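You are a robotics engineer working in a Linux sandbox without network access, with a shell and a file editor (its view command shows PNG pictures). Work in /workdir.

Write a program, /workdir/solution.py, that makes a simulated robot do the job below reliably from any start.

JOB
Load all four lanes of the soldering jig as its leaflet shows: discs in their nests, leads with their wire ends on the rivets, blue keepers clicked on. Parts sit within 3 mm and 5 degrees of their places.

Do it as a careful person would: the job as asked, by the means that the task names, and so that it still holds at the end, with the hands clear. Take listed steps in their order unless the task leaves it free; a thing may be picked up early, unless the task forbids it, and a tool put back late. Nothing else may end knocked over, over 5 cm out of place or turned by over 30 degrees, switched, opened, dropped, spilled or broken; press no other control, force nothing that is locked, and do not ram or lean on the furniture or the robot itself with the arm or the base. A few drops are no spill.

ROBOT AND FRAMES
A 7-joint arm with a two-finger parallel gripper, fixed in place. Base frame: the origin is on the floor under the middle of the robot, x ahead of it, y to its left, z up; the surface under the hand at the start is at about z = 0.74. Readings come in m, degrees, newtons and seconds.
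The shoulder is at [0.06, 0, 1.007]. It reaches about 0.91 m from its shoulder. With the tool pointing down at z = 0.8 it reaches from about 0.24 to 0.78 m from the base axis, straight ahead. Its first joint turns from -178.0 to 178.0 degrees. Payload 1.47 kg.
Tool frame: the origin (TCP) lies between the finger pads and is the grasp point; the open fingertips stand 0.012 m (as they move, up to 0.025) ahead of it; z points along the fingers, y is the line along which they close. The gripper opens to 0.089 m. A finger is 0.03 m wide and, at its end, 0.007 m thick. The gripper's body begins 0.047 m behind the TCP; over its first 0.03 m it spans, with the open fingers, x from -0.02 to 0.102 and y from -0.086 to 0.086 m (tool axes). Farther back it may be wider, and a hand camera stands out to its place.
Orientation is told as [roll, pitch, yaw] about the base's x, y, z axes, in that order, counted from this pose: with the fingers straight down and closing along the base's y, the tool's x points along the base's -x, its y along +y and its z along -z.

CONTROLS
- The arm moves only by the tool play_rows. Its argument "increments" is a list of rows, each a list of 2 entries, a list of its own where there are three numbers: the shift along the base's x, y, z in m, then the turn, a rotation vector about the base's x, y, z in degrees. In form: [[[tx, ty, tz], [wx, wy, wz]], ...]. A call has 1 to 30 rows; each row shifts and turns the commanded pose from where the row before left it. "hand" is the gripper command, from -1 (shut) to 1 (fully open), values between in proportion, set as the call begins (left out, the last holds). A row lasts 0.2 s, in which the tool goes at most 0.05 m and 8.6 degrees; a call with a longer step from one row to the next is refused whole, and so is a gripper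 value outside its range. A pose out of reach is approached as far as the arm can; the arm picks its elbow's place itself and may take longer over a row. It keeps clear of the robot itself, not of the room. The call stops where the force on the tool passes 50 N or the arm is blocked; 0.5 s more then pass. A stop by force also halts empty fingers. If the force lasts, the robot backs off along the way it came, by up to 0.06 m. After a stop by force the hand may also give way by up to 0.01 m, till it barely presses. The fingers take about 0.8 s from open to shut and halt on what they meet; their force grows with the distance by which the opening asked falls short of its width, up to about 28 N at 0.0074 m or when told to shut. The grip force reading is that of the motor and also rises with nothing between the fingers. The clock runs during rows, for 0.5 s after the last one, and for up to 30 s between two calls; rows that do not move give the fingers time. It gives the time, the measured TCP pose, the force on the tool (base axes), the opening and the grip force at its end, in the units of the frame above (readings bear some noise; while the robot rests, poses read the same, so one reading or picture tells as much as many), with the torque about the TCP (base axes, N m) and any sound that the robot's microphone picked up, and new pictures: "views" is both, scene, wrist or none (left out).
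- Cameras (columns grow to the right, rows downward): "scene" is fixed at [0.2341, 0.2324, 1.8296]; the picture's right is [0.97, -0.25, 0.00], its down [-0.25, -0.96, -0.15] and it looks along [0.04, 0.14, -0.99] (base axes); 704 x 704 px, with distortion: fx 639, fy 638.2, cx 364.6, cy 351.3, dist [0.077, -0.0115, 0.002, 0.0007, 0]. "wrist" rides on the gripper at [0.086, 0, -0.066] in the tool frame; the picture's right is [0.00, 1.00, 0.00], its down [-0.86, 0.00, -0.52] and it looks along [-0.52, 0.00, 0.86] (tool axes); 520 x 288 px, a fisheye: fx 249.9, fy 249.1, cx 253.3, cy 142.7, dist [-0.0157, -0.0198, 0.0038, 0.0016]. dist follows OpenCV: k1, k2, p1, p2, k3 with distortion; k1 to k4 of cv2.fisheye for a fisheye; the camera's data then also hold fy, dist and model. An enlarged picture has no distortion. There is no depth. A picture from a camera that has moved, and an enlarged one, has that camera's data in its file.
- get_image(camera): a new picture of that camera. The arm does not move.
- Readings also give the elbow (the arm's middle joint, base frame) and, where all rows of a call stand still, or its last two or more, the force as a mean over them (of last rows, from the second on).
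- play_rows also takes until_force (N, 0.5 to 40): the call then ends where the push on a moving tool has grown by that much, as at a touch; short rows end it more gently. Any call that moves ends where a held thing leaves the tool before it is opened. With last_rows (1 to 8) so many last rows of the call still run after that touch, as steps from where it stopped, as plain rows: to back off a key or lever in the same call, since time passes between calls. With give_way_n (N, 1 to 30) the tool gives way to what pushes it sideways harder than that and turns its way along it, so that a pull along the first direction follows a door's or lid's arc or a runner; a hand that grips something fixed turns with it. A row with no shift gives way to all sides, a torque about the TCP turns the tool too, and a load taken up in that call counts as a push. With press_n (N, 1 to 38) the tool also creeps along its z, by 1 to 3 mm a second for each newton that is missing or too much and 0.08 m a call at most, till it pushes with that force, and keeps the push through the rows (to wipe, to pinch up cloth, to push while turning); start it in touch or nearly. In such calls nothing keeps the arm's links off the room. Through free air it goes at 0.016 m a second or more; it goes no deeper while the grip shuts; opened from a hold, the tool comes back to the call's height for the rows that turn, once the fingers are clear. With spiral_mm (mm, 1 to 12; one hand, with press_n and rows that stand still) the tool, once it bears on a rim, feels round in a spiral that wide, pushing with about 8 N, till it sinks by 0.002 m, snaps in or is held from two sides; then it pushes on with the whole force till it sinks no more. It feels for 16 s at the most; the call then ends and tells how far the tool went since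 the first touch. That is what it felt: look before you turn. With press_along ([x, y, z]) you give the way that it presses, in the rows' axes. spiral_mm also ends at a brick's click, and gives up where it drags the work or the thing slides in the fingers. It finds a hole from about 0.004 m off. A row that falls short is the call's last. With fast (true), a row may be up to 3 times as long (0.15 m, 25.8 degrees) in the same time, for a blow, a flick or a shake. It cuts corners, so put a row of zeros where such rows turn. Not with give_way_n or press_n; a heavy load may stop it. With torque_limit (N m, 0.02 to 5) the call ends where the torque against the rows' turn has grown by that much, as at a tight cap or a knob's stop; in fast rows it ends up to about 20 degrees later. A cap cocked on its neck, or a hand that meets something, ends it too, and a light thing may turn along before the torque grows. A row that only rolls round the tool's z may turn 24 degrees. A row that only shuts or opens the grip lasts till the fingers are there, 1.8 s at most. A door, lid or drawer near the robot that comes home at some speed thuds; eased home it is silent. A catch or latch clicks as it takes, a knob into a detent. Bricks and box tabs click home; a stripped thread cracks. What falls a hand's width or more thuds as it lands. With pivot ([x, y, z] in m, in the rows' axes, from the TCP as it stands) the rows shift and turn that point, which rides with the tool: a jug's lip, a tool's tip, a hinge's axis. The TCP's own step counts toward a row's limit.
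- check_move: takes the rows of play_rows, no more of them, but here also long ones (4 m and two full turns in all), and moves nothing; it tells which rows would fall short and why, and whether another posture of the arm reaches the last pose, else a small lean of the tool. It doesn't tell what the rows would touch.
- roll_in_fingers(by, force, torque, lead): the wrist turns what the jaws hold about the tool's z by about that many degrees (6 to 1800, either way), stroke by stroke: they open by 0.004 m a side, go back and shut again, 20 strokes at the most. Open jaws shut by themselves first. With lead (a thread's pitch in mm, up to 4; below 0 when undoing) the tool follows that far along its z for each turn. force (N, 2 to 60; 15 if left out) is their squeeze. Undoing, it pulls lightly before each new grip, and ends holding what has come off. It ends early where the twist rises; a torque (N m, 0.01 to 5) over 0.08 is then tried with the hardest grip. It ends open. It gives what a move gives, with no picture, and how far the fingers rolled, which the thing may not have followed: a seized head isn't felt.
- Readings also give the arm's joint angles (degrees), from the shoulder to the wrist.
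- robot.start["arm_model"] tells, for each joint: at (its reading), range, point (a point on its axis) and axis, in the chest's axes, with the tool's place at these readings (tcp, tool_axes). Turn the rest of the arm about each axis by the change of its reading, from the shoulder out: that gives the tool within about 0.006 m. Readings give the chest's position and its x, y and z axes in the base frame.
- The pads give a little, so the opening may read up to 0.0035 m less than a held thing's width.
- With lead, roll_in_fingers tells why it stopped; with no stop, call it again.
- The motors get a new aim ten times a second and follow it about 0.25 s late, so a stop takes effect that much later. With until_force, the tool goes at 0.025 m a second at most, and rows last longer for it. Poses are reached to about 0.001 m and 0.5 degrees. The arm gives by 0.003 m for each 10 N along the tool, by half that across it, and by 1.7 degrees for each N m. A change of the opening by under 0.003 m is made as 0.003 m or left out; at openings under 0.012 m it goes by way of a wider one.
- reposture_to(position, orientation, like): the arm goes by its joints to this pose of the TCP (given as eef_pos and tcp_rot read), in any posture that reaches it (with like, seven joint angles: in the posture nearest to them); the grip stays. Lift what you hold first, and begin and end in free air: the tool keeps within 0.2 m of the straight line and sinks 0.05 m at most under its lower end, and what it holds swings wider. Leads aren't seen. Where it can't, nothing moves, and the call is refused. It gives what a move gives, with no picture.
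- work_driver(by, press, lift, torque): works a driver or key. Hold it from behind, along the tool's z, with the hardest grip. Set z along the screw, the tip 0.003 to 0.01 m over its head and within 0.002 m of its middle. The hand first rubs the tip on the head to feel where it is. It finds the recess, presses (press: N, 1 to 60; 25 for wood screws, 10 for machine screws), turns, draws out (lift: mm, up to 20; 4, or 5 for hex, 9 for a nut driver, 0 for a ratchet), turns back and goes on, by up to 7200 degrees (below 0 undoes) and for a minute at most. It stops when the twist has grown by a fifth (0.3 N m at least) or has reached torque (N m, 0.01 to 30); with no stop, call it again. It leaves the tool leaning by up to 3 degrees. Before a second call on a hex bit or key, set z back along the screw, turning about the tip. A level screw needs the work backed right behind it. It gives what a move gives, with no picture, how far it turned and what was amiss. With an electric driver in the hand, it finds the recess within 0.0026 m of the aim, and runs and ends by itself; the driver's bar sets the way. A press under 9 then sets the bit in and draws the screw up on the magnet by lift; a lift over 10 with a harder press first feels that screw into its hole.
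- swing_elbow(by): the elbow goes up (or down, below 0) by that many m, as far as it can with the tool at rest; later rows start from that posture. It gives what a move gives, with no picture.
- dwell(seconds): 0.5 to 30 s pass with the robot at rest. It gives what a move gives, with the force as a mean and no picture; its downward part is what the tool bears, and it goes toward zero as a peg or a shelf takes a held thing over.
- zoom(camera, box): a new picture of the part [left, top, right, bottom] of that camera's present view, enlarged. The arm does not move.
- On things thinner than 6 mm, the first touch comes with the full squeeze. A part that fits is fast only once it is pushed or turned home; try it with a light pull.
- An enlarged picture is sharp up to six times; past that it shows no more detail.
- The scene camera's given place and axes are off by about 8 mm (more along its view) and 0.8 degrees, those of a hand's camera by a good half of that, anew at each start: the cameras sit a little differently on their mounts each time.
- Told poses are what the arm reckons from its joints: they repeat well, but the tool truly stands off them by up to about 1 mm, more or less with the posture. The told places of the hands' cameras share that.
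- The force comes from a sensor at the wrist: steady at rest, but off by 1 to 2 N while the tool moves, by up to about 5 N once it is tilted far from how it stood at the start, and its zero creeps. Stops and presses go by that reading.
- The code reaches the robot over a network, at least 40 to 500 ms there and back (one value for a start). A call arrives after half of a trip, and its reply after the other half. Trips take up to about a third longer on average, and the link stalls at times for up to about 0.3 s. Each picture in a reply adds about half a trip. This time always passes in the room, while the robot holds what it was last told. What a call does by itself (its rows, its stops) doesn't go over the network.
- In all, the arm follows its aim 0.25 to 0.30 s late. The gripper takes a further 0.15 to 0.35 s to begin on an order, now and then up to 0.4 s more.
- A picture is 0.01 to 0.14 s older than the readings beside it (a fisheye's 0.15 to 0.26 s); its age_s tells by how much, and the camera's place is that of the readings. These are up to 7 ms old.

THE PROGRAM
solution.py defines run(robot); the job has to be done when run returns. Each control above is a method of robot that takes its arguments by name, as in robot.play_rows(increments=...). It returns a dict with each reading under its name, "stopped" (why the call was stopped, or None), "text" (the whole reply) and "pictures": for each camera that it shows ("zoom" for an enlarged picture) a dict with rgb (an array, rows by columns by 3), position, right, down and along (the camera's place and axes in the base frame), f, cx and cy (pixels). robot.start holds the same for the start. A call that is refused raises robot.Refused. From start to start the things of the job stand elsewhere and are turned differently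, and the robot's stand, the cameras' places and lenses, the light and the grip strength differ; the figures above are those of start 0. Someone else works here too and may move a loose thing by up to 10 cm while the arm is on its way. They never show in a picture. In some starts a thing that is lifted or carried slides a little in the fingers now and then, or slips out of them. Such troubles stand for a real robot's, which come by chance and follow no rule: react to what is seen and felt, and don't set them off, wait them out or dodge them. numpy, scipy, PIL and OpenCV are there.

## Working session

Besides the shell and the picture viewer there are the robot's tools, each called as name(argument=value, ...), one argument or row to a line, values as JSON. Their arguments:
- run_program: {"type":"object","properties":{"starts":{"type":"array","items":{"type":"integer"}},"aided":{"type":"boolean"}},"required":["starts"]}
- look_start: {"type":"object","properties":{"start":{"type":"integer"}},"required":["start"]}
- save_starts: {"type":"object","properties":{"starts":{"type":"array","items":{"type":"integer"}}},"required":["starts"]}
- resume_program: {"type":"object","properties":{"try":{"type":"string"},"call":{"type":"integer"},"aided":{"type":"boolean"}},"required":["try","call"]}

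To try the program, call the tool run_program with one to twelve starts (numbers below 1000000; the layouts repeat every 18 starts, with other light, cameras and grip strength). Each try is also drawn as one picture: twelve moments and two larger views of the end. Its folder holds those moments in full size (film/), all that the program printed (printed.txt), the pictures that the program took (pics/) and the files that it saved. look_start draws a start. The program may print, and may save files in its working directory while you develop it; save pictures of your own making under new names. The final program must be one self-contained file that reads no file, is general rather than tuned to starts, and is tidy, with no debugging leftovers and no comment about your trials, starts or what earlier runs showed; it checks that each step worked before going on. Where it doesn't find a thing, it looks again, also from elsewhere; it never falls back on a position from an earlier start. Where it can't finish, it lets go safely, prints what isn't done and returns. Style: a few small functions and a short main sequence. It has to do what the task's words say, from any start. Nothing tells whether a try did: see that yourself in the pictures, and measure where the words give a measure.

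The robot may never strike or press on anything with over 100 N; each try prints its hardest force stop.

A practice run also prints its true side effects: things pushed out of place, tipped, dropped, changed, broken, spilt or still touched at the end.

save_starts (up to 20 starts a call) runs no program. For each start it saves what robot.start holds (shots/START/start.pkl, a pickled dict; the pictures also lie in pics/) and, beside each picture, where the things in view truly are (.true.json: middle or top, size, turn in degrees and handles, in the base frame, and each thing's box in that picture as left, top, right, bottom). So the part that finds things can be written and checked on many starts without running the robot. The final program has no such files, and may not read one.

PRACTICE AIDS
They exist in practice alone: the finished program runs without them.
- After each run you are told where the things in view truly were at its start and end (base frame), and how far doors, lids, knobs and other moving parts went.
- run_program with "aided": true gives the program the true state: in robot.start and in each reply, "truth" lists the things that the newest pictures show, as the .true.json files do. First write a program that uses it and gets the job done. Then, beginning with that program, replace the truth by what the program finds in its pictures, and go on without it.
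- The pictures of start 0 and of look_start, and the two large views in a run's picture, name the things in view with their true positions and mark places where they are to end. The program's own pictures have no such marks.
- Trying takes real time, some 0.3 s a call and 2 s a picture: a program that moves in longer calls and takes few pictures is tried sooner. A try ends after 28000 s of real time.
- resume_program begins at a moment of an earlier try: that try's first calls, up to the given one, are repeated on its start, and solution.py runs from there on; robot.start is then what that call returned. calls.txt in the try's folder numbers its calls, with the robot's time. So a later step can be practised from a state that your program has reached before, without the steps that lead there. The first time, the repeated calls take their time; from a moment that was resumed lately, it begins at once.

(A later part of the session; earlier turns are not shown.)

```bash
cd /workdir && cat dev/vis.py dev/geo.py dev/geo2.py dev/tile.py
```

```text
import numpy as np, cv2
from scipy.spatial import ConvexHull
from scipy.spatial.transform import Rotation as Rot
MM=1e-3
def place(T,P): return P@T[:3,:3].T+T[:3,3]
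def unit(v): return v/np.maximum(np.linalg.norm(v,axis=-1,keepdims=True),1e-12)
def box(x,y,z): return np.array([(a,b,c) for a in x for b in y for c in z],float)
def drum(x,y,r,z,n=20,ph=0):
    a=np.arange(n)*2*np.pi/n+ph
    return np.vstack([np.c_[x+q*np.cos(a),y+q*np.sin(a),np.full(n,h)] for q,h in zip(np.broadcast_to(r,len(z)),z)])
def rod(a,b,r,n=12):
    a,b=np.array(a,float),np.array(b,float); d=unit(b-a); u=unit(np.cross([0,0,1.],d)); v=np.cross(d,u)
    t=np.arange(n)[:,None]*2*np.pi/n; ring=r*(np.cos(t)*u+np.sin(t)*v)
    return np.vstack([a+ring,b+ring])
class Shape:
    def __init__(s,solids):
        s.V=np.vstack([p for p,_ in solids])*MM; E=[];N=[];planes=[];off=0;s.centre=[];s.reach=[];s.round=[]
        for k,(p,r) in enumerate(solids):
            h=ConvexHull(p*MM); eq=h.equations
            for f,(tri,nb) in enumerate(zip(h.simplices,h.neighbors)):
                for i,g in enumerate(nb):
                    if g>f and eq[f,:3]@eq[g,:3]<.9999:
                        E.append((off+tri[i-1],off+tri[i-2],k)); N.append((eq[f,:3],eq[g,:3]))
            planes.append(np.unique(eq.round(6),axis=0)-[0,0,0,r*MM]); off+=len(p)
            c=(p.min(0)+p.max(0))/2; s.centre.append(c*MM); s.reach.append((np.linalg.norm(p-c,axis=1).max()+r)*MM); s.round.append(r*MM)
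        s.E=np.array(E); s.N=np.array(N); s.crease=(s.N[:,0]*s.N[:,1]).sum(1)<.8
        n=max(map(len,planes)); s.planes=np.array([np.resize(p,(n,4)) for p in planes])
        s.centre=np.array(s.centre); s.reach=np.array(s.reach); s.round=np.array(s.round)
    def hides(s,P,eye,own=None):
        d=eye-P; L=np.linalg.norm(d,axis=1); d=d/L[:,None]
        rel=s.centre-eye; t=d@rel.T
        near=(rel**2).sum(1)-t**2<s.reach**2
        if own is not None: near[np.arange(len(P)),own]=False
        i,k=np.nonzero(near); pl=s.planes[k]
        h=np.einsum('pfc,pc->pf',pl[...,:3],P[i])+pl[...,3]+.05*MM; g=np.einsum('pfc,pc->pf',pl[...,:3],d[i])
        t=-h/np.where(np.abs(g)<1e-9,1e-9,g)
        lo=np.where(g<=-1e-9,t,0).max(1); hi=np.where(g>-1e-9,t,np.inf).min(1)
        out=np.zeros(len(P),bool); out[i[np.maximum(lo,0)<np.minimum(hi,L[i])]]=True
        return out
    def outline(s,C,f,cx,cy,size,gap):
        eye=C[:3,3]; A=s.V[s.E[:,0]]; B=s.V[s.E[:,1]]
        front=np.einsum('efc,ec->ef',s.N,eye-A)>0; rim=front[:,0]!=front[:,1]
        e=np.nonzero(rim|(front.all(1)&s.crease))[0]
        ray=unit((A+B)[e]/2-eye); dist=np.linalg.norm((A+B)[e]/2-eye,axis=1)
        px=np.linalg.norm(np.cross((B-A)[e],ray),axis=1)*f/dist
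        at=np.arange(gap/2,px.sum(),gap); cum=np.cumsum(px); j=np.searchsorted(cum,at); t=((cum[j]-at)/px[j])[:,None]; e=e[j]
        P=A[e]*(1-t)+B[e]*t; D=unit((B-A)[e]); mid=unit(s.N[e].sum(1))
        m=unit(np.cross(D,P-eye)); m*=np.sign((m*mid).sum(1))[:,None]
        o=s.round[s.E[e,2],None]*np.where(rim[e,None],m,mid); P=P+o
        c=(P-eye)@C[:3,:3]; u=c[:,:2]/np.maximum(c[:,2:],1e-3)*f+[cx,cy]
        ok=np.nonzero((c[:,2]>.02)&(u>3).all(1)&(u<size-4).all(1))[0]
        ok=ok[~s.hides(P[ok],eye,s.E[e[ok],2])]
        return P[ok],D[ok],(e[ok],t[ok],o[ok])
def prep(rgb): return cv2.GaussianBlur(np.sqrt(rgb.astype(np.float32)/255),(0,0),1.0)
def find_edges(img,u,n,R):
    t=np.arange(-R-2,R+3,dtype=np.float32); tan=n[:,::-1]*[1,-1]
    prof=0
    for k in (-2,0,2):
        g=((u+k*tan)[:,None]+t[:,None]*n[:,None]).astype(np.float32)
        prof=prof+cv2.remap(img,g[...,0],g[...,1],cv2.INTER_LINEAR,borderMode=cv2.BORDER_REPLICATE)/3
    m=np.linalg.norm(prof[:,2:]-prof[:,:-2],axis=2); a,b,c=m[:,:-2],m[:,1:-1],m[:,2:]; t=t[2:-2]
    sc=np.where((b>=a)&(b>c),np.sqrt(b),0)*np.exp(-(t/R)**2*1.5); k=sc.argmax(1); i=np.arange(len(u))
    a,b,c=a[i,k],b[i,k],c[i,k]
    return t[k]+np.clip(.5*(a-c)/np.minimum(a-2*b+c,-1e-6),-.5,.5),np.clip((b-.02)/.08,0,1)*(sc.max(1)>0)
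import sys; sys.path.insert(0,'/workdir/dev')
from base import *
from vis import *
def both(p): return [p,p*[1,-1,1]]
def tower(x,y0,y1,top,c,ch):
    return np.vstack([box(x,(y0,y1),(10,top-ch)),box(x,(y0+c,y1),(top,))])
J=dict(ga=40,gb=140,pitch=52,px0=-235,px1=113,pw=112,pz=10,nx=85,nr=17,nz=21.6,gi=13.3,go=17,gw=5,gz=27.5,gc=1.5,gch=2,fx0=98.5,fx1=102.5,fi=2.5,fo=6,fz=35,fc=2,fch=2.5,
  sx=7,si=5,so=18,sz=35.5,sc=2.5,sch=3.6,sf=26,pin=12.5,pr=2,pt=1,pinz=45,pinc=1.2,a0=-182.2,a1=-176.3,b0=-193,b1=-188,ai=5,ao=13,az=34,ac=2.5,ach=3.6,af=25.5,d0=-227.5,d1=-215.5,dw=15,dz=27)
def jig(g):
    g=type('G',(),g); lane=[(drum(g.nx,0,g.nr,(10,g.nz)),0),(box((-g.sx,g.sx),(-g.si,g.si),(10,g.sf)),0),(box((g.d0+.4,g.d1-.4),(-g.dw+.4,g.dw-.4),(10.4,g.dz-.4)),.4)]
    guide=np.vstack([box((g.gi,g.go),(-g.gw,g.gw),(g.nz,g.gz-g.gch)),box((g.gi+g.gc,g.go),(-g.gw,g.gw),(g.gz,))])
    lane+=[(guide@rot('z',a).T+[g.nx,0,0],0) for a in (g.ga,-g.ga,g.gb,-g.gb)]
    side=[tower((g.fx0,g.fx1),g.fi,g.fo,g.fz,g.fc,g.fch),tower((-g.sx,g.sx),g.si,g.so,g.sz,g.sc,g.sch),drum(0,g.pin,(g.pr,g.pr,g.pt),(g.sz,g.pinz-g.pinc,g.pinz),12)]
    for x in ((g.a0,g.a1),(g.b0,g.b1)):
        side.append(tower(x,g.ai,g.ao,g.az,g.ac,g.ach)); lane.append((box(x,(-g.ai,g.ai),(10,g.af)),0))
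    lane+=[(q,0) for p in side for q in both(p)]
    return [(box((g.px0+1,g.px1-1),(-g.pw+1,g.pw-1),(1,g.pz-1)),1)]+[(p+[0,(k-1.5)*g.pitch,0],r) for k in range(4) for p,r in lane]
D=dict(r=12.8,z0=3,z1=6,br=9.5,hr=2.25,r1x=-.8,r1y=8,r2x=-5.7,r2y=5.6,rr=1.8,rz=6.5,f0=5.6,f1=13.5,fw=2.3,ft=.8,tx=18.8,tz=20.6,tw=14,th=3.3)
def disc(g):
    g=type('G',(),g); s=[drum(0,0,g.r,(g.z0,g.z1)),drum(0,0,g.br,(0,g.z0)),drum(0,0,g.hr,(g.z1-.2,g.z1+.06),12),box((g.f0,g.f1),(-g.fw,g.fw),(g.z1,g.z1+g.ft))]
    s+=both(drum(g.r1x,g.r1y,g.rr,(g.z1,g.rz),8))+both(drum(g.r2x,g.r2y,g.rr,(g.z1,g.rz),8))
    a=np.array([g.f1,0,g.z1+g.ft/2]); d=np.array([g.tx,0,g.tz])-a; L=np.linalg.norm(d); R=rot('y',np.degrees(np.arctan2(d[0],d[2])))
    s+=[box((-g.ft/2,g.ft/2),(-g.fw,g.fw),(0,L-g.th))@R.T+a,box((-g.ft/2,g.ft/2),(-g.tw,g.tw),(L-g.th,L))@R.T+a]
    return [(p,0) for p in s]
K=dict(l=18,w=7,h=9,kl=7.5,kw=6.5,kh=21,hy=12.5,hr=2.4)
def keeper(g,r=.5,q=1):
    g=type('G',(),g)
    return [(box((-g.w+r,g.w-r),(-g.l+r,g.l-r),(r,g.h-r)),r),(box((-g.kw+q,g.kw-q),(-g.kl+q,g.kl-q),(g.h+q,g.kh-q)),q)]+[(p,0) for p in both(drum(0,g.hy,g.hr,(-.06,g.h+.06),12))]
L=dict(sr=4,se=210,gr=10,gt=2.2,cr=4.5,ce=12,wr=1.2,r0y=2.2,r0z=-.3,r1x=238,r1y=5.2,r1z=-.7,r2x=256,r2y=7.4,r2z=-.9,r3x=266,r3y=7.8,r3z=-.9,
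  g0y=0,g0z=.8,g1x=238,g1y=-3.2,g1z=0,g2x=262,g2y=-5.3,g2z=-.6,k0y=-2.2,k0z=-.3,bare=4,t1=-8.5,t1y=2.7,t2=-17.5,ty=8.6,t3=-45,tr=2.9)
def lead(g):
    g=type('G',(),g); s=[(rod((g.ce,0,0),(g.se,0,0),g.sr,16),0),(rod((0,0,0),(g.ce,0,0),g.cr,16),0),(rod((-g.gt+1.5,0,0),(g.gt-1.5,0,0),g.gr-1.5,20),1.5)]
    red=np.array([(g.se,g.r0y,g.r0z),(g.r1x,g.r1y,g.r1z),(g.r2x,g.r2y,g.r2z),(g.r3x,g.r3y,g.r3z)]); green=np.array([(g.se,g.g0y,g.g0z),(g.g1x,g.g1y,g.g1z),(g.g2x,g.g2y,g.g2z)])
    tail=np.array([(0,g.t1y,0),(g.t1,g.t1y,0),(g.t2,g.ty,0)])
    for w in both(red)+[green]+both(tail)+[tail[::2]*[1,0,1]]: s+=[(rod(a,b,g.wr,8),0) for a,b in zip(w,w[1:])]
    s+=[(rod(w[-1],w[-1]+[g.bare,0,0],.45,6),0) for w in both(red)+[green]]
    s+=[(rod((g.t2,y,0),(g.t3,y,0),g.tr,12),0) for y in (-g.ty,0,g.ty)]
    return s
def tw(x): return frame(Rot.from_rotvec(x[:3]).as_matrix(),x[3:])
def proj(C,p,X): c=(X-C[:3,3])@C[:3,:3]; return c[:,:2]/c[:,2:]*p['f']+[p['cx'],p['cy']]
def fitgeo(make,g,T,pics,M,fixed=(),Rs=(14,10,6,4,3,3),per_view=.3,hold=2,pp=(1,1,1,1,1,1)):
    from scipy.optimize import least_squares
    g=dict(g); keys=[k for k in g if k not in fixed]; ims=[prep(p['rgb']) for p in pics]; offs=np.zeros((len(pics),6)); g0=np.array([g[k] for k in keys],float)
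    for it,R in enumerate(Rs):
        sh=Shape(make(g)); rows=[];rhs=[];W=[]; dV=[]
        for k in keys: dV.append((np.vstack([p for p,_ in make({**g,k:g[k]+.01})])*MM-sh.V)/.01)
        dV=np.array(dV); n=len(keys)+6+6*len(pics)
        for v,(p,im) in enumerate(zip(pics,ims)):
            C=inv(T)@cam_of(p)@M@tw(offs[v]); P,Dr,(e,t,o)=sh.outline(C,p['f'],p['cx'],p['cy'],im.shape[0],5)
            if len(P)<5: continue
            u=proj(C,p,P); d=unit(proj(C,p,P+1e-4*Dr)-u); nn=d[:,::-1]*[1,-1]; r,w=find_edges(im,u,nn,R if p['f']>800 else max(3,R//2))
            c=(P-C[:3,3])@C[:3,:3]; gc=np.c_[nn,-(nn*c[:,:2]).sum(1)/c[:,2]]*p['f']/c[:,2:]; gb=gc@C[:3,:3].T
            A=np.zeros((len(P),n)); A[:,:len(keys)]=np.einsum('kpc,pc->pk',dV[:,sh.E[e,0]]*(1-t)+dV[:,sh.E[e,1]]*t,gb)
            A[:,len(keys):len(keys)+6]=np.c_[np.cross(P,gb),gb]; A[:,len(keys)+6+6*v:len(keys)+12+6*v]=-np.c_[np.cross(c,gc),gc]
            rows.append(A);rhs.append(r);W.append(w)
        A=np.vstack(rows);r=np.concatenate(rhs);w=np.concatenate(W); x=np.zeros(n)
        pw=np.r_[np.full(len(keys),1e6 if it<hold else 4.),np.array(pp,float),np.tile([1/np.radians(.05)**2]*3+[1/(per_view*MM)**2]*3,len(pics))*20]
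        cur=np.r_[np.array([g[k] for k in keys])-g0,np.zeros(6),offs.ravel()]
        for k in range(8):
            ww=w/(1+((r-A@x)/max(.6,R/4))**2)**1.5; H=(A.T*ww)@A+np.diag(pw); x=np.linalg.solve(H,(A.T*ww)@r-pw*cur)
        for k,d in zip(keys,x): g[k]+=d
        T=T@tw(x[len(keys):len(keys)+6]); offs+=x[len(keys)+6:].reshape(-1,6)
    sd=np.sqrt(np.diag(inv(H)))
    print(' '.join(f'{k}={g[k]:.2f}'+('?' if s>.1 else '') for k,s in zip(keys,sd)),'\n med',np.median(np.abs(r[w>.5])),T[:3,3],Rot.from_matrix(T[:3,:3]).as_euler('xyz',degrees=True),'offs',(offs[:,3:].std(0)*1000).round(2))
    out=[]; sh=Shape(make(g))
    for v,p in enumerate(pics):
        C=inv(T)@cam_of(p)@M@tw(offs[v]); P,_,_=sh.outline(C,p['f'],p['cx'],p['cy'],p['rgb'].shape[0],3); im=(255*(p['rgb'][:,:,::-1]/255.)**.75).astype('uint8').copy()
        for u in proj(C,p,P): im[int(round(u[1])),int(round(u[0]))]=(255,0,255)
        out.append(im)
    return g,T,out,offs
if __name__=='__main__':
    from tile import tile
    ALL=pickle.load(open('runs/005_start4/shots.pkl','rb')); S=[s['pic'] for s in ALL[::2]]; Wd=[s['pic'] for s in ALL[1::2]]; M=np.load('dev/M4.npy')
    g,T,o1,offs=fitgeo(jig,J,frame(rot('z',0),(.5229,.0058,.7402)),S[:12]+Wd[:15],M,Rs=(14,14,14,10,10,6,6,4,3,3)); print(offs.mean(0)*1000)

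    g,T,o2,_=fitgeo(disc,D,frame(rot('z',174),(.5273,-.184,.7405)),S[18:21]+Wd[18:21],M,Rs=(8,8,8,6,6,4,3,3),pp=(1e12,1e12,1,1,1,1e14))
    g,T,o2b,_=fitgeo(disc,D,frame(rot('z',68),(.654-.0033*np.cos(np.radians(68)),-.058-.0033*np.sin(np.radians(68)),.7405)),S[:5]+Wd[:5],M,Rs=(8,8,8,6,6,4,3,3),pp=(1e12,1e12,1,1,1,1e14))
    g,T,o3,_=fitgeo(keeper,K,frame(rot('z',-160+90)@rot('y',-90),(.583+.0105*np.cos(np.radians(-70)),-.178+.0105*np.sin(np.radians(-70)),.7475)),S[21:23]+Wd[21:23]+Wd[18:20]+Wd[5:6],M,Rs=(20,20,14,10,10,6,6,4,3,3),pp=(1,1e12,1e12,1,1,1),hold=4)
    g,T,o4,_=fitgeo(keeper,K,frame(rot('z',-99+90)@rot('y',-90),(.374+.0105*np.cos(np.radians(-9)),-.182+.0105*np.sin(np.radians(-9)),.7475)),S[23:25]+Wd[23:25]+S[16:17]+Wd[15:17],M,Rs=(20,20,14,10,10,6,6,4,3,3),pp=(1,1e12,1e12,1,1,1),hold=4)
    tile([o1[0],o2[0],o2[2],o3[1],o4[0],o4[1]],3,'dev/b.png')
import sys; sys.path.insert(0,'/workdir/dev')
from geo import *
from tile import tile
S=[s['pic'] for s in pickle.load(open('runs/006_start4/shots.pkl','rb')) if s['name']=='rest']; M=np.load('dev/M4.npy')
RS=dict(l=117.5,w=85,h=6,xa=107,xb=-55,t=5,i=6,o=14,top=28,c=3,ch=3.5,fl=21.5,b0=-115,b1=-107,bw=83,bz=22.5)
def rest(g):
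    g=type('G',(),g); s=[box((-g.l,g.l),(-g.w,g.w),(0,g.h)),box((g.b0,g.b1),(-g.bw,g.bw),(g.h,g.bz))]
    for x in (g.xa,g.xb):
        xx=(x-g.t,x+g.t); tw_=np.vstack([box(xx,(g.i,g.o),(g.h,g.top-g.ch)),box(xx,(g.i+g.c,g.o),(g.top,))])
        s+=[p+[0,y,0] for y in (-63,-21,21,63) for p in both(tw_)+[box(xx,(-g.i,g.i),(g.h,g.fl))]]
    return [(p,0) for p in s]
g,T,o,_=fitgeo(rest,RS,frame(np.eye(3),(.474,.292,.7405)),S,M,Rs=(14,14,14,10,10,6,6,4,3,3),pp=(1e12,1e12,1,1,1,1e14),hold=1)
tile(o,3,'dev/a.png')
xs=[10,35,60,85,110,135,160,185,210.4]
L2=dict(L); L2.update(sr=4.5,se=210.4,gr=10.1,gt=2.25,cr=4.9,ce=10,wr=1.35,r0y=1.8,r0z=0,r1y=5.2,r1z=0,r2y=7.5,r2z=0,r3x=266.3,r3y=8,r3z=0,g0y=.4,g0z=1.6,g1y=-2.9,g1z=0,g2x=261.4,g2y=-5.8,g2z=0,t1=-8,t2=-17.8,t3=-44.9,tr=3.2)
fixed=list(L2)
for i in range(1,8): L2[f'y{i}']=0; L2[f'z{i}']=0
def lead2(g):
    n=[(x,g.get(f'y{i}',0),g.get(f'z{i}',0)) for i,x in enumerate(xs)]
    return [(rod(a,b,g['sr'],16),0) for a,b in zip(n,n[1:])]+lead(g)[1:]
ALL=pickle.load(open('runs/005_start4/shots.pkl','rb')); S5=[s['pic'] for s in ALL[::2]]; Wd=[s['pic'] for s in ALL[1::2]]
def LT(c,yaw,pitch): R=rot('z',yaw+90)@rot('y',pitch); return frame(R,np.array(c)+[0,0,.0005]-R@[.1125,0,0])
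outs=[]
for T,pics in ((frame(rot('z',-88.1)@rot('y',2.0),(.4636,.0516,.7609)),S5[12:18]+Wd),(LT((.509,.313,.766),-90,0),S),(LT((.512,.182,.7465),-97,1.7),S+Wd[12:15]),(LT((.464,.385,.757),-84,5.5),S)):
    g,T,o,_=fitgeo(lead2,L2,T,pics,M,fixed=fixed,Rs=(8,8,8,6,6,4,3,3)); 
    best=[]
    for p in pics:
        C=inv(T)@cam_of(p)@M; X=np.arange(15,210,5.); row=[]
        im=prep(p['rgb'])
        for sg in (1,-1):
            P=np.c_[X,0*X,0*X]*MM; m=unit(np.cross([1,0,0],P-C[:3,3])); P=P+sg*.0045*m
            u=proj(C,p,P); n=proj(C,p,P+MM*m)-u; k=np.linalg.norm(n,axis=1); r,w=find_edges(im,u,unit(n),int(min(12,max(3,2*np.median(k)))))
            row.append(np.where((u>3).all(1)&(u<516).all(1)&(w>.3),r/k,np.nan))
        mid=(row[0]+row[1])/2
        if np.isfinite(mid).sum()>25: print('  m',m.mean(0).round(1),' '.join('%4.1f'%v for v in mid[::2]))
import sys,cv2,numpy as np
def tile(ims,cols,out,scale=1):
    ims=[cv2.imread(i) if isinstance(i,str) else i for i in ims]
    h=max(i.shape[0] for i in ims); w=max(i.shape[1] for i in ims)
    rows=-(-len(ims)//cols); M=np.zeros((rows*h,cols*w,3),np.uint8)
    for k,i in enumerate(ims): M[k//cols*h:k//cols*h+i.shape[0],k%cols*w:k%cols*w+i.shape[1]]=i
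    if scale!=1: M=cv2.resize(M,None,fx=scale,fy=scale,interpolation=cv2.INTER_AREA)
    cv2.imwrite(out,M)
if __name__=='__main__': tile(sys.argv[3:],int(sys.argv[1]),'/workdir/dev/a.png',float(sys.argv[2]))
```

```bash
cd /workdir && cat dev/e2.py dev/e3.py dev/ba1.py; python3 -c "
import pickle,json
s=pickle.load(open('shots/0/start.pkl','rb'))
print({k:(v if k not in ('pictures','text') else '...') for k,v in s.items()})
print({k:{a:b for a,b in v.items() if a!='rgb'} for k,v in s['pictures'].items()})
print(open('shots/0/pics/000_scene.true.json').read()[:1500])
"
```

```text
def run(robot):
    a=Arm(robot)
    a.repost(frame(rot('z',90)@DOWN,(.45,-.15,.95)))
    a.hand(.089)
    pts={'nestA':(.615,-.075,.755),'nestB':(.615,.03,.755),'sadA':(.53,-.075,.76),'footA':(.335,-.075,.755),'footB':(.335,.03,.755),
         'disc':(.523,-.185,.75),'disc2':(.493,-.273,.75),'keep':(.583,-.178,.747),'keep2':(.374,-.182,.747),'tip':(.462,-.195,.755),'tail':(.47,.07,.755)}
    half={'nestA':.03,'nestB':.03,'sadA':.03,'footA':.035,'footB':.035,'disc':.025,'disc2':.025,'keep':.025,'keep2':.025,'tip':.04,'tail':.04}
    plan=[('nestA',-90,80),('nestA',-90,45),('nestA',-135,40),('nestA',150,40),('nestA',90,55),
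          ('sadA',90,50),('sadA',0,50),('sadA',0,85),('sadA',-90,40),
          ('footA',-90,35),('footA',-30,40),('footA',0,85),('footA',60,40),
          ('tail',60,40),('tail',0,35),('tail',0,85),('tip',0,85),('tip',0,30),('tip',-60,40),
          ('disc',-90,25),('disc',-90,85),('disc',0,30),('disc2',-30,25),('keep',-90,35),('keep',-120,80),('keep2',0,30),('keep2',-90,30)]
    for name,az,el in plan:
        P=np.array(pts[name]); 
        for dist in np.arange(.15,.4,.01):
            T=view_pose(P,dist,az,el,-10)
            low=min((T@[x,y,z,1])[2] for x in(-.02,.02) for y in (-.055,.055) for z in (.015,))
            if low>.80: break
        q=a.kin.ik(T)
        if q is None: print('no ik',name,az,el); continue
        up=a.T; up[2,3]=max(up[2,3],.9); a.move(up)
        U=T.copy(); U[2,3]=max(U[2,3],.9)
        q7=a.r['joint angles'][6]
        try:
            if abs(np.degrees(q[6])-q7)>170 or a.kin.ik(U) is None: a.repost(U)
            else: a.move(U)
        except Exception as e: print(e); continue
        a.move(T); robot.dwell(seconds=.5); a.r=robot.dwell(seconds=.5)
        print(name,az,el,round(dist,2),a.r['eef_pos'],a.r['joint angles'])
        a.zoom(f'{name}_{az}_{el}',P,half[name])
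        z=robot.zoom(camera='wrist',box=[140,20,380,260]); a.shots.append(dict(name='wide',pic=z['pictures']['zoom'],T=a.T))
        a.save()
def run(robot):
    a=Arm(robot); cam=robot.start['pictures']['scene']; Cs=cam_of(cam)
    def zs(name,P,half):
        c=inv(Cs)@np.r_[P,1]; u=c[:2]/c[2]*cam['f']+[cam['cx'],cam['cy']]; h=half/c[2]*cam['f']
        z=robot.zoom(camera='scene',box=[int(np.clip(v,0,704)) for v in (u[0]-h,u[1]-h,u[0]+h,u[1]+h)]); a.shots.append(dict(name=name,pic=z['pictures']['zoom'],T=a.T,q=a.r['joint angles'],width=a.r['width'])); a.save()
    a.repost(frame(rot('z',90)@DOWN,(.4,.1,1.0)))
    base=rot('x',80)
    for nm,R in (('side',base@rot('z',180)@DOWN),('flat',base@rot('z',90)@DOWN)):
        T=frame(R,(.38,.2,1.1)); print(a.kin.ik(T)); a.repost(T); print(a.r['joint angles'])
        for w in ((.018,) if nm=='side' else (.018,)):
            a.hand(w); zs(nm,(a.T@[0,0,-.1,1])[:3],.17); zs(nm+'z',(a.T@[0,0,-.02,1])[:3],.06)
    T=frame(base@rot('z',-90)@DOWN,(.38,.2,1.1)); 
    try:
        a.repost(T)
        for w in (0,.018,.04):
            a.hand(w); zs('back%d'%(w*1000),(a.T@[0,0,-.03,1])[:3],.08)
        zs('back',(a.T@[0,0,-.1,1])[:3],.17)
    except Exception as e: print(e)
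    a.repost(frame(rot('z',180)@DOWN,(.45,.2,1.0))); a.hand(.089)
    for P,az,el,d in (((.474,.292,.755),-90,75,.3),((.474,.292,.755),0,60,.3),((.40,.292,.755),-60,45,.2),((.57,.25,.755),-90,45,.18),((.40,.25,.755),0,45,.18),((.57,.292,.755),0,55,.2)):
        a.move(view_pose(P,d,az,el,-8)); a.r=robot.dwell(seconds=.5)
        z=robot.zoom(camera='wrist',box=[120,0,400,280] if d>.25 else [170,20,340,190]); a.shots.append(dict(name='rest',pic=z['pictures']['zoom'],T=a.T)); a.save()
    for k in range(3):
        for d in ((.01,0,0),(0,0,-.01),(0,.01,0),(0,0,-.01),(-.003,0,0),(.001,0,0),(0,-.001,0),(0,0,.02)):
            p0=np.array(a.r['eef_pos']); a.r=robot.play_rows(increments=[[[v/4 for v in d],[0,0,0]]]*4); p1=np.array(a.r['eef_pos']); a.r=robot.dwell(seconds=1.)
            print(d,((p1-p0-d)*1000).round(1),((np.array(a.r['eef_pos'])-p1)*1000).round(1),a.r['tcp_rot'])
import sys; sys.path.insert(0,'dev')
from base import *
from scipy.optimize import least_squares
S=[s for s in pickle.load(open('runs/005_start4/shots.pkl','rb')) if s['name']!='wide']
def org(i):
    k=i%9; return np.array([k%3*520,k//3*520])
obs={
's++':{5:(1289,716),6:(75,1384),7:(586,1310),8:(1297,1488)},
's-+':{5:(1153,717),6:(87,1465),7:(593,1435),8:(1404,1488)},
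's+-':{5:(1293,953),6:(382,1384),7:(909,1305),8:(1295,1312)},
's--':{5:(1180,953),6:(375,1465),7:(908,1430),8:(1426,1312)},
'pin+':{5:(1219,823),6:(120,1487),7:(626,1385),8:(1352,1529)},
'pin-':{5:(1232,985),6:(335,1488),7:(865,1382),8:(1360,1416)},
'sb+-':{6:(372,1252),8:(1296,1149)},
'sb++':{6:(93,1252),5:(1283,585)},
'floor+':{6:(188,1329),7:(708,1301)},'floor-':{6:(271,1329),7:(793,1300)},
'cht+':{6:(163,1384),7:(681,1308)},'cht-':{6:(291,1384),7:(816,1307)},
'chl+':{6:(186,1363),7:(705,1304),8:(1297,1411)},
'corner':{3:(148,897),4:(920,935)},
'g1a':{0:(400,166),1:(919,257),2:(1319,227),4:(583,874)},
'g1b':{0:(458,235),1:(972,308),2:(1413,229),4:(644,920)},
'g1a_in':{0:(387,178),1:(904,268),2:(1319,240),4:(598,860)},
'g3a':{0:(240,167),1:(758,257),4:(791,920)},
'g4':{0:(238,427),1:(766,428),4:(849,765)},
'g2':{0:(388,426),1:(899,429),4:(566,766)},
'f1':{0:(153,258),1:(679,365),4:(868,902)},
'f2':{0:(156,371),1:(686,431),4:(872,813)},
'A_out-+':{9:(168,338),10:(801,298),11:(1406,383)},
'A_out--':{9:(215,338),10:(823,320),11:(1374,397)},
'A_out++':{9:(180,428),10:(634,358),11:(1315,280)},
'A_out+-':{9:(220,428),10:(660,380),11:(1272,299)},
'B_out-+':{9:(256,338),10:(838,344),11:(1334,404)},
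'B_out--':{9:(294,338),10:(859,364)},
'B_out++':{9:(258,428),10:(683,400),11:(1237,312)},
'B_out+-':{9:(291,428),10:(703,416),11:(1203,327)},
'Afloor-':{10:(749,267),11:(1372,305)},'Afloor+':{10:(683,291),11:(1343,264)},
'Abot-+':{9:(172,192),10:(798,161)},
'pad-+':{9:(467,280),10:(935,393)},'pad++':{9:(434,389),10:(771,440),11:(1068,326)},
'pad-+bot':{9:(455,183),10:(925,311)},
'r1':{18:(208,191),19:(732,179),20:(1350,176)},
'r2':{18:(157,200),19:(682,198),20:(1367,205)},
'r3':{18:(153,249),19:(673,306),20:(1207,197)},
'r4':{18:(198,260),19:(718,334),20:(1235,169)},
'hole':{18:(210,224),19:(733,257),20:(1287,201)},
'r5':{18:(287,233),19:(809,266),20:(1280,248)},
'T1':{18:(425,308),19:(947,141),20:(1399,418)},
'T2':{18:(368,410),19:(911,436),20:(1141,408)},
'T1b':{18:(410,279),19:(926,139),20:(1399,389)},
'bend1':{18:(340,226),19:(863,249),20:(1299,273)},
'foot1':{18:(267,222),19:(790,241),20:(1304,236)},
'redtip':{15:(396,1194),16:(931,1216),17:(1268,1148)},
'redend':{15:(373,1195),16:(905,1219),17:(1256,1168)},
'grtip':{15:(368,1276),16:(891,1267),17:(1326,1205)},
'grend':{15:(344,1275),16:(868,1270),17:(1318,1222)},
'bktip':{15:(396,1291),16:(919,1274),17:(1360,1189)},
'shend':{15:(43,1257),16:(552,1270),17:(1172,1395)},
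'red0':{15:(42,1242),16:(550,1261),17:(1161,1387)},
'gr0':{15:(43,1256),16:(554,1275),17:(1175,1394)},
'b1':{12:(163,715),13:(611,819),14:(1125,787)},
'b2':{12:(116,739),13:(620,847),14:(1129,841)},
'b3':{12:(72,761),13:(629,871),14:(1133,892)},
'redA':{12:(263,822),13:(779,812),14:(1300,780)},
'redB':{12:(262,856),13:(832,828),14:(1356,812)},
'redC':{12:(276,871),13:(867,828),14:(1396,811)},
'grA':{12:(220,838),13:(780,840),14:(1302,833)},
'grC':{12:(266,878),13:(867,840),14:(1396,830)},
}

ALL=pickle.load(open('runs/005_start4/shots.pkl','rb'))
W=[s for s in ALL if s['name']=='wide']
pics=[s['pic'] for s in S]+[s['pic'] for s in W]
C=[cam_of(p) for p in pics]
def nrm(i,u): p=pics[i]; return np.array([(u[0]-p['cx'])/p['f'],(u[1]-p['cy'])/p['f'],1])
tracks=[[(i,nrm(i,np.array(uv)-org(i))) for i,uv in o.items()] for o in obs.values()]
def tri(M,t):
    A=0;b=0;Ts=[C[i]@M for i,_ in t]
    for T,(i,n) in zip(Ts,t):
        d=T[:3,:3]@n; d/=np.linalg.norm(d); Q=np.eye(3)-np.outer(d,d); A=A+Q; b=b+Q@T[:3,3]
    X=np.linalg.solve(A,b); e=[]
    for T,(i,n) in zip(Ts,t):
        c=T[:3,:3].T@(X-T[:3,3]); e+=list((c[:2]/c[2]-n[:2])*150)
    return X,np.array(e)
sift=cv2.SIFT_create(contrastThreshold=.02); F=[sift.detectAndCompute(cv2.cvtColor(s['pic']['rgb'],cv2.COLOR_RGB2GRAY),None) for s in W]
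extra=[];bf=cv2.BFMatcher()
for i in range(len(W)):
  for j in range(i):
    if np.linalg.norm(C[25+i][:3,3]-C[25+j][:3,3])<.06: continue
    for m,n in bf.knnMatch(F[i][1],F[j][1],k=2):
        if m.distance<.65*n.distance:
            t=[(25+i,nrm(25+i,np.array(F[i][0][m.queryIdx].pt)-.25)),(25+j,nrm(25+j,np.array(F[j][0][m.trainIdx].pt)-.25))]
            X,e=tri(np.eye(4),t)
            if np.abs(e).max()<4 and .72<X[2]<1.0 and X[0]>.25 and np.linalg.norm(X-C[25+i][:3,3])>.12 and np.linalg.norm(X-C[25+j][:3,3])>.12: extra.append(t)
print(len(extra))
extra=extra[::max(1,len(extra)//500)]
mk=lambda x:frame(Rot.from_rotvec(x[:3]).as_matrix(),x[3:])
f=lambda x:np.concatenate([tri(mk(x),t)[1] for t in tracks+extra])
r=least_squares(f,np.zeros(6),loss='cauchy',f_scale=.2,x_scale=[.01]*3+[.003]*3); M=mk(r.x); print(np.degrees(r.x[:3]),r.x[3:]*1000,np.median(np.abs(r.fun)))
np.save('dev/M4.npy',M)
np.set_printoptions(precision=2)
for k,t in zip(obs,tracks):
    X,e=tri(M,t); print(k.ljust(9),X*1000-[0,0,740],round(np.abs(e).max(),2))
{'stopped': None, 'text': '...', 'time_s': 0.0, 'eef_pos': [0.2783, 0.366, 1.0388], 'tcp_rot': [-0.1, 0.2, -0.2], 'ft_force': [0.0, 0.0, 0.0], 'ft_torque': [0.0, 0.0, 0.0], 'width': 0.0888, 'grasp_force': 0.1, 'joint angles': [58.9, -10.1, 0.2, 116.0, 0.2, 74.3, -120.7], 'elbow': [0.0599, 0.0, 1.305], 'chest position': [-0.0002, 0.0002, 1.007], 'chest axes': [[1.0, 0.0, 0.0], [0.0, 1.0, 0.0], [0.0, 0.0, 1.0]], 'pictures': '...', 'arm_model': {'at': [58.93, -10.13, 0.16, 115.99, 0.2, 74.32, -120.71], 'range': [[-175.0, 175.0], [-116.0, 118.0], [-175.0, 175.0], [-3.0, 181.0], [-175.0, 175.0], [-95.0, 178.0], [-175.0, 175.0]], 'point': [[0.06, 0.0, 0.0], [0.06, 0.0, 0.0], [0.0334, -0.0441, 0.2884], [0.06, 0.0002, 0.2977], [0.2401, 0.3011, 0.2786],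 [0.2401, 0.3011, 0.2786], [0.2788, 0.3661, 0.1814]], 'axis': [[0.0, 0.0, 1.0], [-0.8566, 0.516, 0.0], [-0.0907, -0.1506, 0.9844], [-0.858, 0.5136, -0.0005], [0.4942, 0.8253, -0.2733], [-0.8575, 0.5144, 0.0028], [-0.0041, -0.0012, -1.0]], 'slides': [False, False, False, False, False, False, False], 'tcp': [0.2781, 0.3659, 0.0316], 'tool_axes': [[-1.0, 0.0043, 0.004], [0.0043, 1.0, -0.0012], [-0.0041, -0.0012, -1.0]]}}
{'scene': {'position': array([0.2341, 0.2324, 1.8296]), 'right': array([ 0.9683, -0.2499,  0.    ]), 'down': array([-0.2473, -0.958 , -0.1453]), 'along': array([ 0.0363,  0.1407, -0.9894]), 'f': 639.0, 'cx': 364.6, 'cy': 351.3, 'fy': 638.2, 'dist': array([ 0.077 , -0.0115,  0.002 ,  0.0007,  0.    ]), 'model': 'radial', 'age_s': 0.024}, 'wrist': {'position': array([0.1918, 0.3665, 1.1054]), 'right': array([2.8e-03, 1.0e+00, 2.0e-04]), 'down': array([ 0.8583, -0.0025,  0.5131]), 'along': array([ 0.5131, -0.0014, -0.8583]), 'f': 249.9, 'cx': 253.3, 'cy': 142.7, 'fy': 249.1, 'dist': array([-0.0157, -0.0198,  0.0038,  0.0016]), 'model': 'fisheye', 'age_s': 0.176}}
{"time_s": 0.0, "things": [{"name": "black holder disc", "centre": [0.526, 0.209, 0.751], "size": [0.032, 0.028, 0.021], "yaw": 67.0, "tilt": 0, "foot_top_z": [0.74, 0.761], "box": [524, 404, 542, 424]}, {"name": "straight holder lead", "centre": [0.176, 0.591, 0.766], "size": [0.023, 0.315, 0.02], "yaw": -42.0, "tilt": 0, "foot_top_z": [0.756, 0.776], "box": [224, 168, 322, 331]}, {"name": "black holder disc", "centre": [0.74, 0.362, 0.751], "size": [0.032, 0.028, 0.021], "yaw": -137.0, "tilt": 0, "foot_top_z": [0.74, 0.761], "box": [618, 282, 643, 305]}, {"name": "straight holder lead", "centre": [0.138, 0.669, 0.747], "size": [0.023, 0.315, 0.02], "yaw": -54.0, "tilt": 2, "foot_top_z": [0.733, 0.762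], "box": [179, 147, 307, 284]}, {"name": "black holder disc", "centre": [0.665, 0.253, 0.751], "size": [0.032, 0.028, 0.021], "yaw": 74.0, "tilt": 0, "foot_top_z": [0.74, 0.761], "box": [596, 359, 615, 376]}, {"name": "straight holder lead", "centre": [0.239, 0.535, 0.766], "size": [0.023, 0.315, 0.02], "yaw": -42.0, "tilt": 0, "foot_top_z": [0.756, 0.776], "box": [268, 190, 365, 349]}, {"name": "black holder disc", "centre": [0.452, 0.179, 0.751], "size": [0.032, 0.028, 0.021], "yaw": -72.0, "tilt": 0, "foot_top_z": [0.74, 0.761], "box": [484, 429, 503, 452]}, {"name": "straight holder lead", "centre": [0.441, 0.484, 0.755], "size": [0.023, 0.315, 0.02], "yaw": -130.0, "tilt": 0, "foot_top_z": [0.744, 0.765], "box": [409, 254, 526, 313]}, {"name": "blue keeper", "centre": [0.6
```

View /workdir/dev/m0.png

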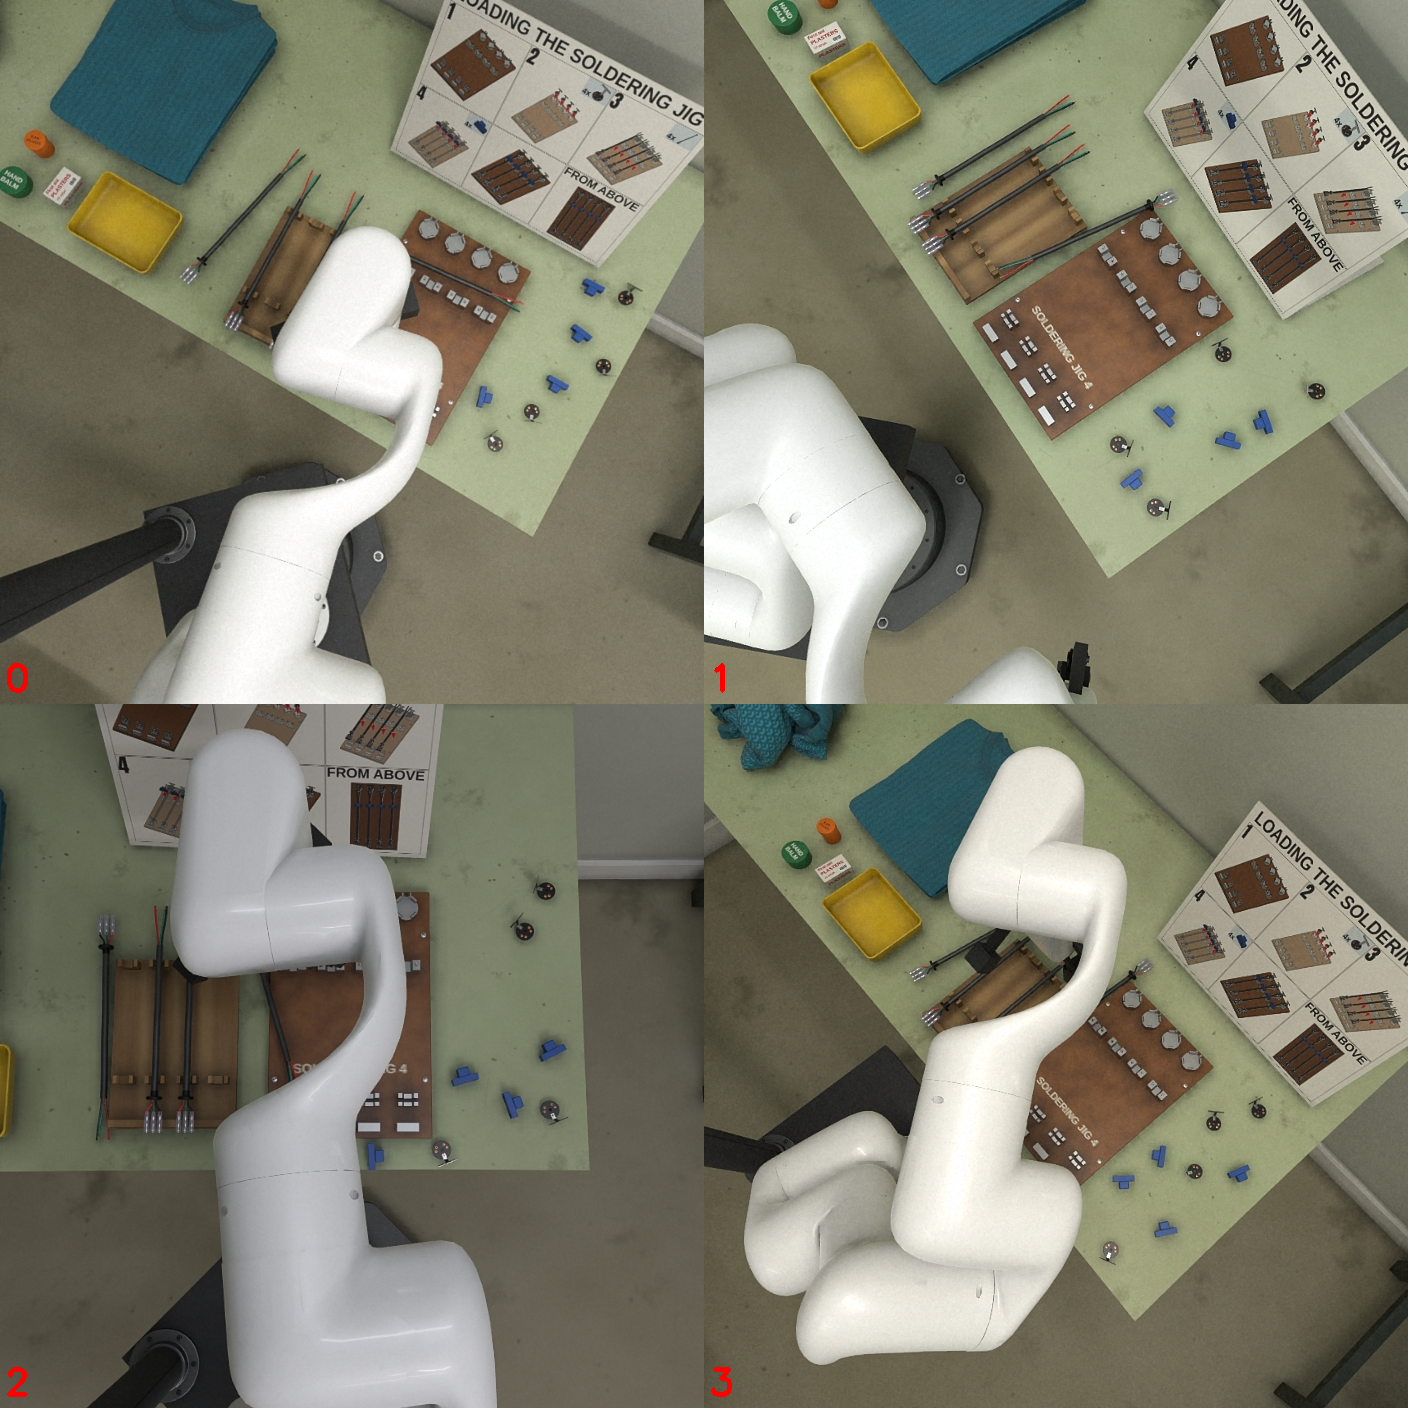

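```bash
cd /workdir && cat > dev/stats.py <<'EOF'
import json,pickle,numpy as np
for s in range(18):
    seen={}
    for k in (s,s+18):
      for f in ('scene','wrist'):
        for t in json.load(open(f'shots/{k}/pics/000_{f}.true.json'))['things']:
            seen[(t['name'],round(t['centre'][0],2),round(t['centre'][1],2))]=t
    out={'disc':[], 'keeper':[], 'lead':[]}
    for t in seen.values():
        kind=t['name'].split()[-1]
        if kind in out and 'rest' not in t['name']:
            x,y,_=t['centre']; r=np.hypot(x-.06,y); az=np.degrees(np.arctan2(y,x-.06))
            d={'disc':180,'keeper':-90,'lead':90}[kind]
            out[kind].append('%.2f/%d'%(r,(t['yaw']+d-az+180)%360-180))
    cams=[pickle.load(open(f'shots/{k}/start.pkl','rb'))['pictures']['scene']['position'].round(2).tolist() for k in (s,s+18)]
    print(s,'D',*sorted(out['disc']),'| K',*sorted(out['keeper']),'| L',*sorted(out['lead']),'|',*cams)
EOF
python3 dev/stats.py
```

```text
0 D 0.43/83 0.51/-137 0.66/-128 0.77/14 | K 0.47/-61 0.57/-160 0.66/-172 0.74/-164 | L 0.56/-23 0.60/-30 0.62/-91 0.67/-47 | [0.23, 0.23, 1.83] [0.2, 0.33, 1.84]
1 D 0.50/-40 0.53/-19 0.70/89 0.81/156 | K 0.50/-64 0.58/22 0.65/60 0.71/-179 | L 0.63/-28 0.65/-31 0.65/154 0.71/-32 | [0.42, 0.15, 1.81] [0.21, 0.3, 1.81]
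2 D 0.30/-132 0.43/-117 0.64/71 0.70/96 | K 0.27/-78 0.41/-38 0.41/38 0.50/60 | L 0.50/-176 0.51/-25 0.53/-29 0.56/144 | [0.24, 0.18, 1.83] [0.23, 0.08, 1.82]
3 D 0.36/-91 0.48/-165 0.53/75 0.61/107 | K 0.37/-84 0.43/164 0.44/113 0.56/-65 | L 0.36/-16 0.39/-28 0.42/173 0.46/-42 | [0.2, -0.24, 1.74] [0.24, 0.08, 1.77]
4 D 0.27/162 0.50/-164 0.51/94 0.60/73 | K 0.33/-154 0.36/-158 0.40/35 0.55/128 | L 0.41/-79 0.49/-28 0.55/-34 0.56/-37 | [0.28, 0.1, 1.76] [0.28, -0.25, 1.7]
5 D 0.27/-30 0.36/11 0.37/-94 0.67/62 | K 0.29/125 0.45/-162 0.50/48 0.57/-166 | L 0.54/52 0.70/-71 0.74/-72 0.82/-61 | [0.08, 0.17, 2.18] [0.06, 0.51, 1.8]
6 D 0.43/-164 0.48/138 0.61/74 0.74/93 | K 0.47/4 0.60/38 0.68/-152 0.74/17 | L 0.51/168 0.54/-23 0.56/-27 0.58/136 | [0.15, 0.2, 1.81] [0.45, -0.01, 1.78]
7 D 0.45/-170 0.49/73 0.54/60 0.69/149 | K 0.30/31 0.39/170 0.46/96 0.54/49 | L 0.31/67 0.36/-26 0.38/-31 0.40/-36 | [0.05, -0.4, 2.11] [0.18, 0.24, 1.79]
8 D 0.54/-40 0.66/-151 0.72/2 0.78/-170 | K 0.48/56 0.55/156 0.62/-108 0.66/-83 | L 0.68/-14 0.69/-18 0.71/-21 0.79/-28 | [0.09, 0.35, 1.8] [0.49, 0.11, 1.78]
9 D 0.58/89 0.59/22 0.66/-149 0.72/-94 | K 0.41/67 0.47/93 0.48/-146 0.68/-104 | L 0.54/-18 0.56/-22 0.58/12 0.66/145 | [0.54, -0.32, 1.85] [0.41, 0.19, 1.74]
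10 D 0.35/-54 0.42/26 0.55/99 0.62/-44 | K 0.35/25 0.40/-178 0.52/-132 0.53/-57 | L 0.39/151 0.45/-29 0.50/-38 0.55/133 | [0.2, 0.13, 1.75] [0.26, 0.12, 1.77]
11 D 0.47/-89 0.68/148 0.69/-95 0.69/77 | K 0.37/79 0.39/-101 0.47/89 0.55/146 | L 0.56/-15 0.61/-53 0.64/-55 0.68/-57 | [0.2, 0.07, 1.75] [-0.98, 0.42, 2.01]
12 D 0.41/139 0.48/78 0.59/122 0.60/141 | K 0.41/-42 0.56/-37 0.60/14 0.65/-50 | L 0.43/-173 0.45/-12 0.46/-17 0.47/-22 | [0.07, 0.05, 2.1] [0.11, 0.08, 1.73]
13 D 0.49/-174 0.54/101 0.59/144 0.60/66 | K 0.35/118 0.41/116 0.42/-62 0.65/148 | L 0.38/-112 0.43/-23 0.47/-33 0.49/139 | [0.1, -0.29, 2.11] [0.21, 0.17, 1.79]
14 D 0.34/-124 0.55/167 0.69/-108 0.76/145 | K 0.33/-9 0.41/26 0.48/-166 0.61/88 | L 0.51/-23 0.53/-27 0.58/-35 0.66/-43 | [-0.06, 0.5, 1.82] [-0.13, 0.34, 1.81]
15 D 0.46/126 0.53/-66 0.58/148 0.70/170 | K 0.66/159 0.75/58 0.77/-158 0.77/-173 | L 0.54/-10 0.56/-19 0.58/-168 0.58/159 | [0.53, -0.32, 1.55] [0.45, 0.06, 1.78]
16 D 0.47/-28 0.51/-84 0.61/-42 0.74/80 | K 0.36/-107 0.38/-100 0.43/-46 0.60/139 | L 0.53/-30 0.55/-33 0.57/151 0.58/-37 | [0.22, 0.14, 1.81] [0.24, 0.16, 1.82]
17 D 0.44/23 0.55/90 0.56/-68 0.62/-156 | K 0.39/-105 0.44/122 0.49/-63 0.66/-38 | L 0.61/-24 0.63/-27 0.65/-30 0.75/-52 | [0.31, 0.33, 1.82] [-0.1, 0.47, 2.1]
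```

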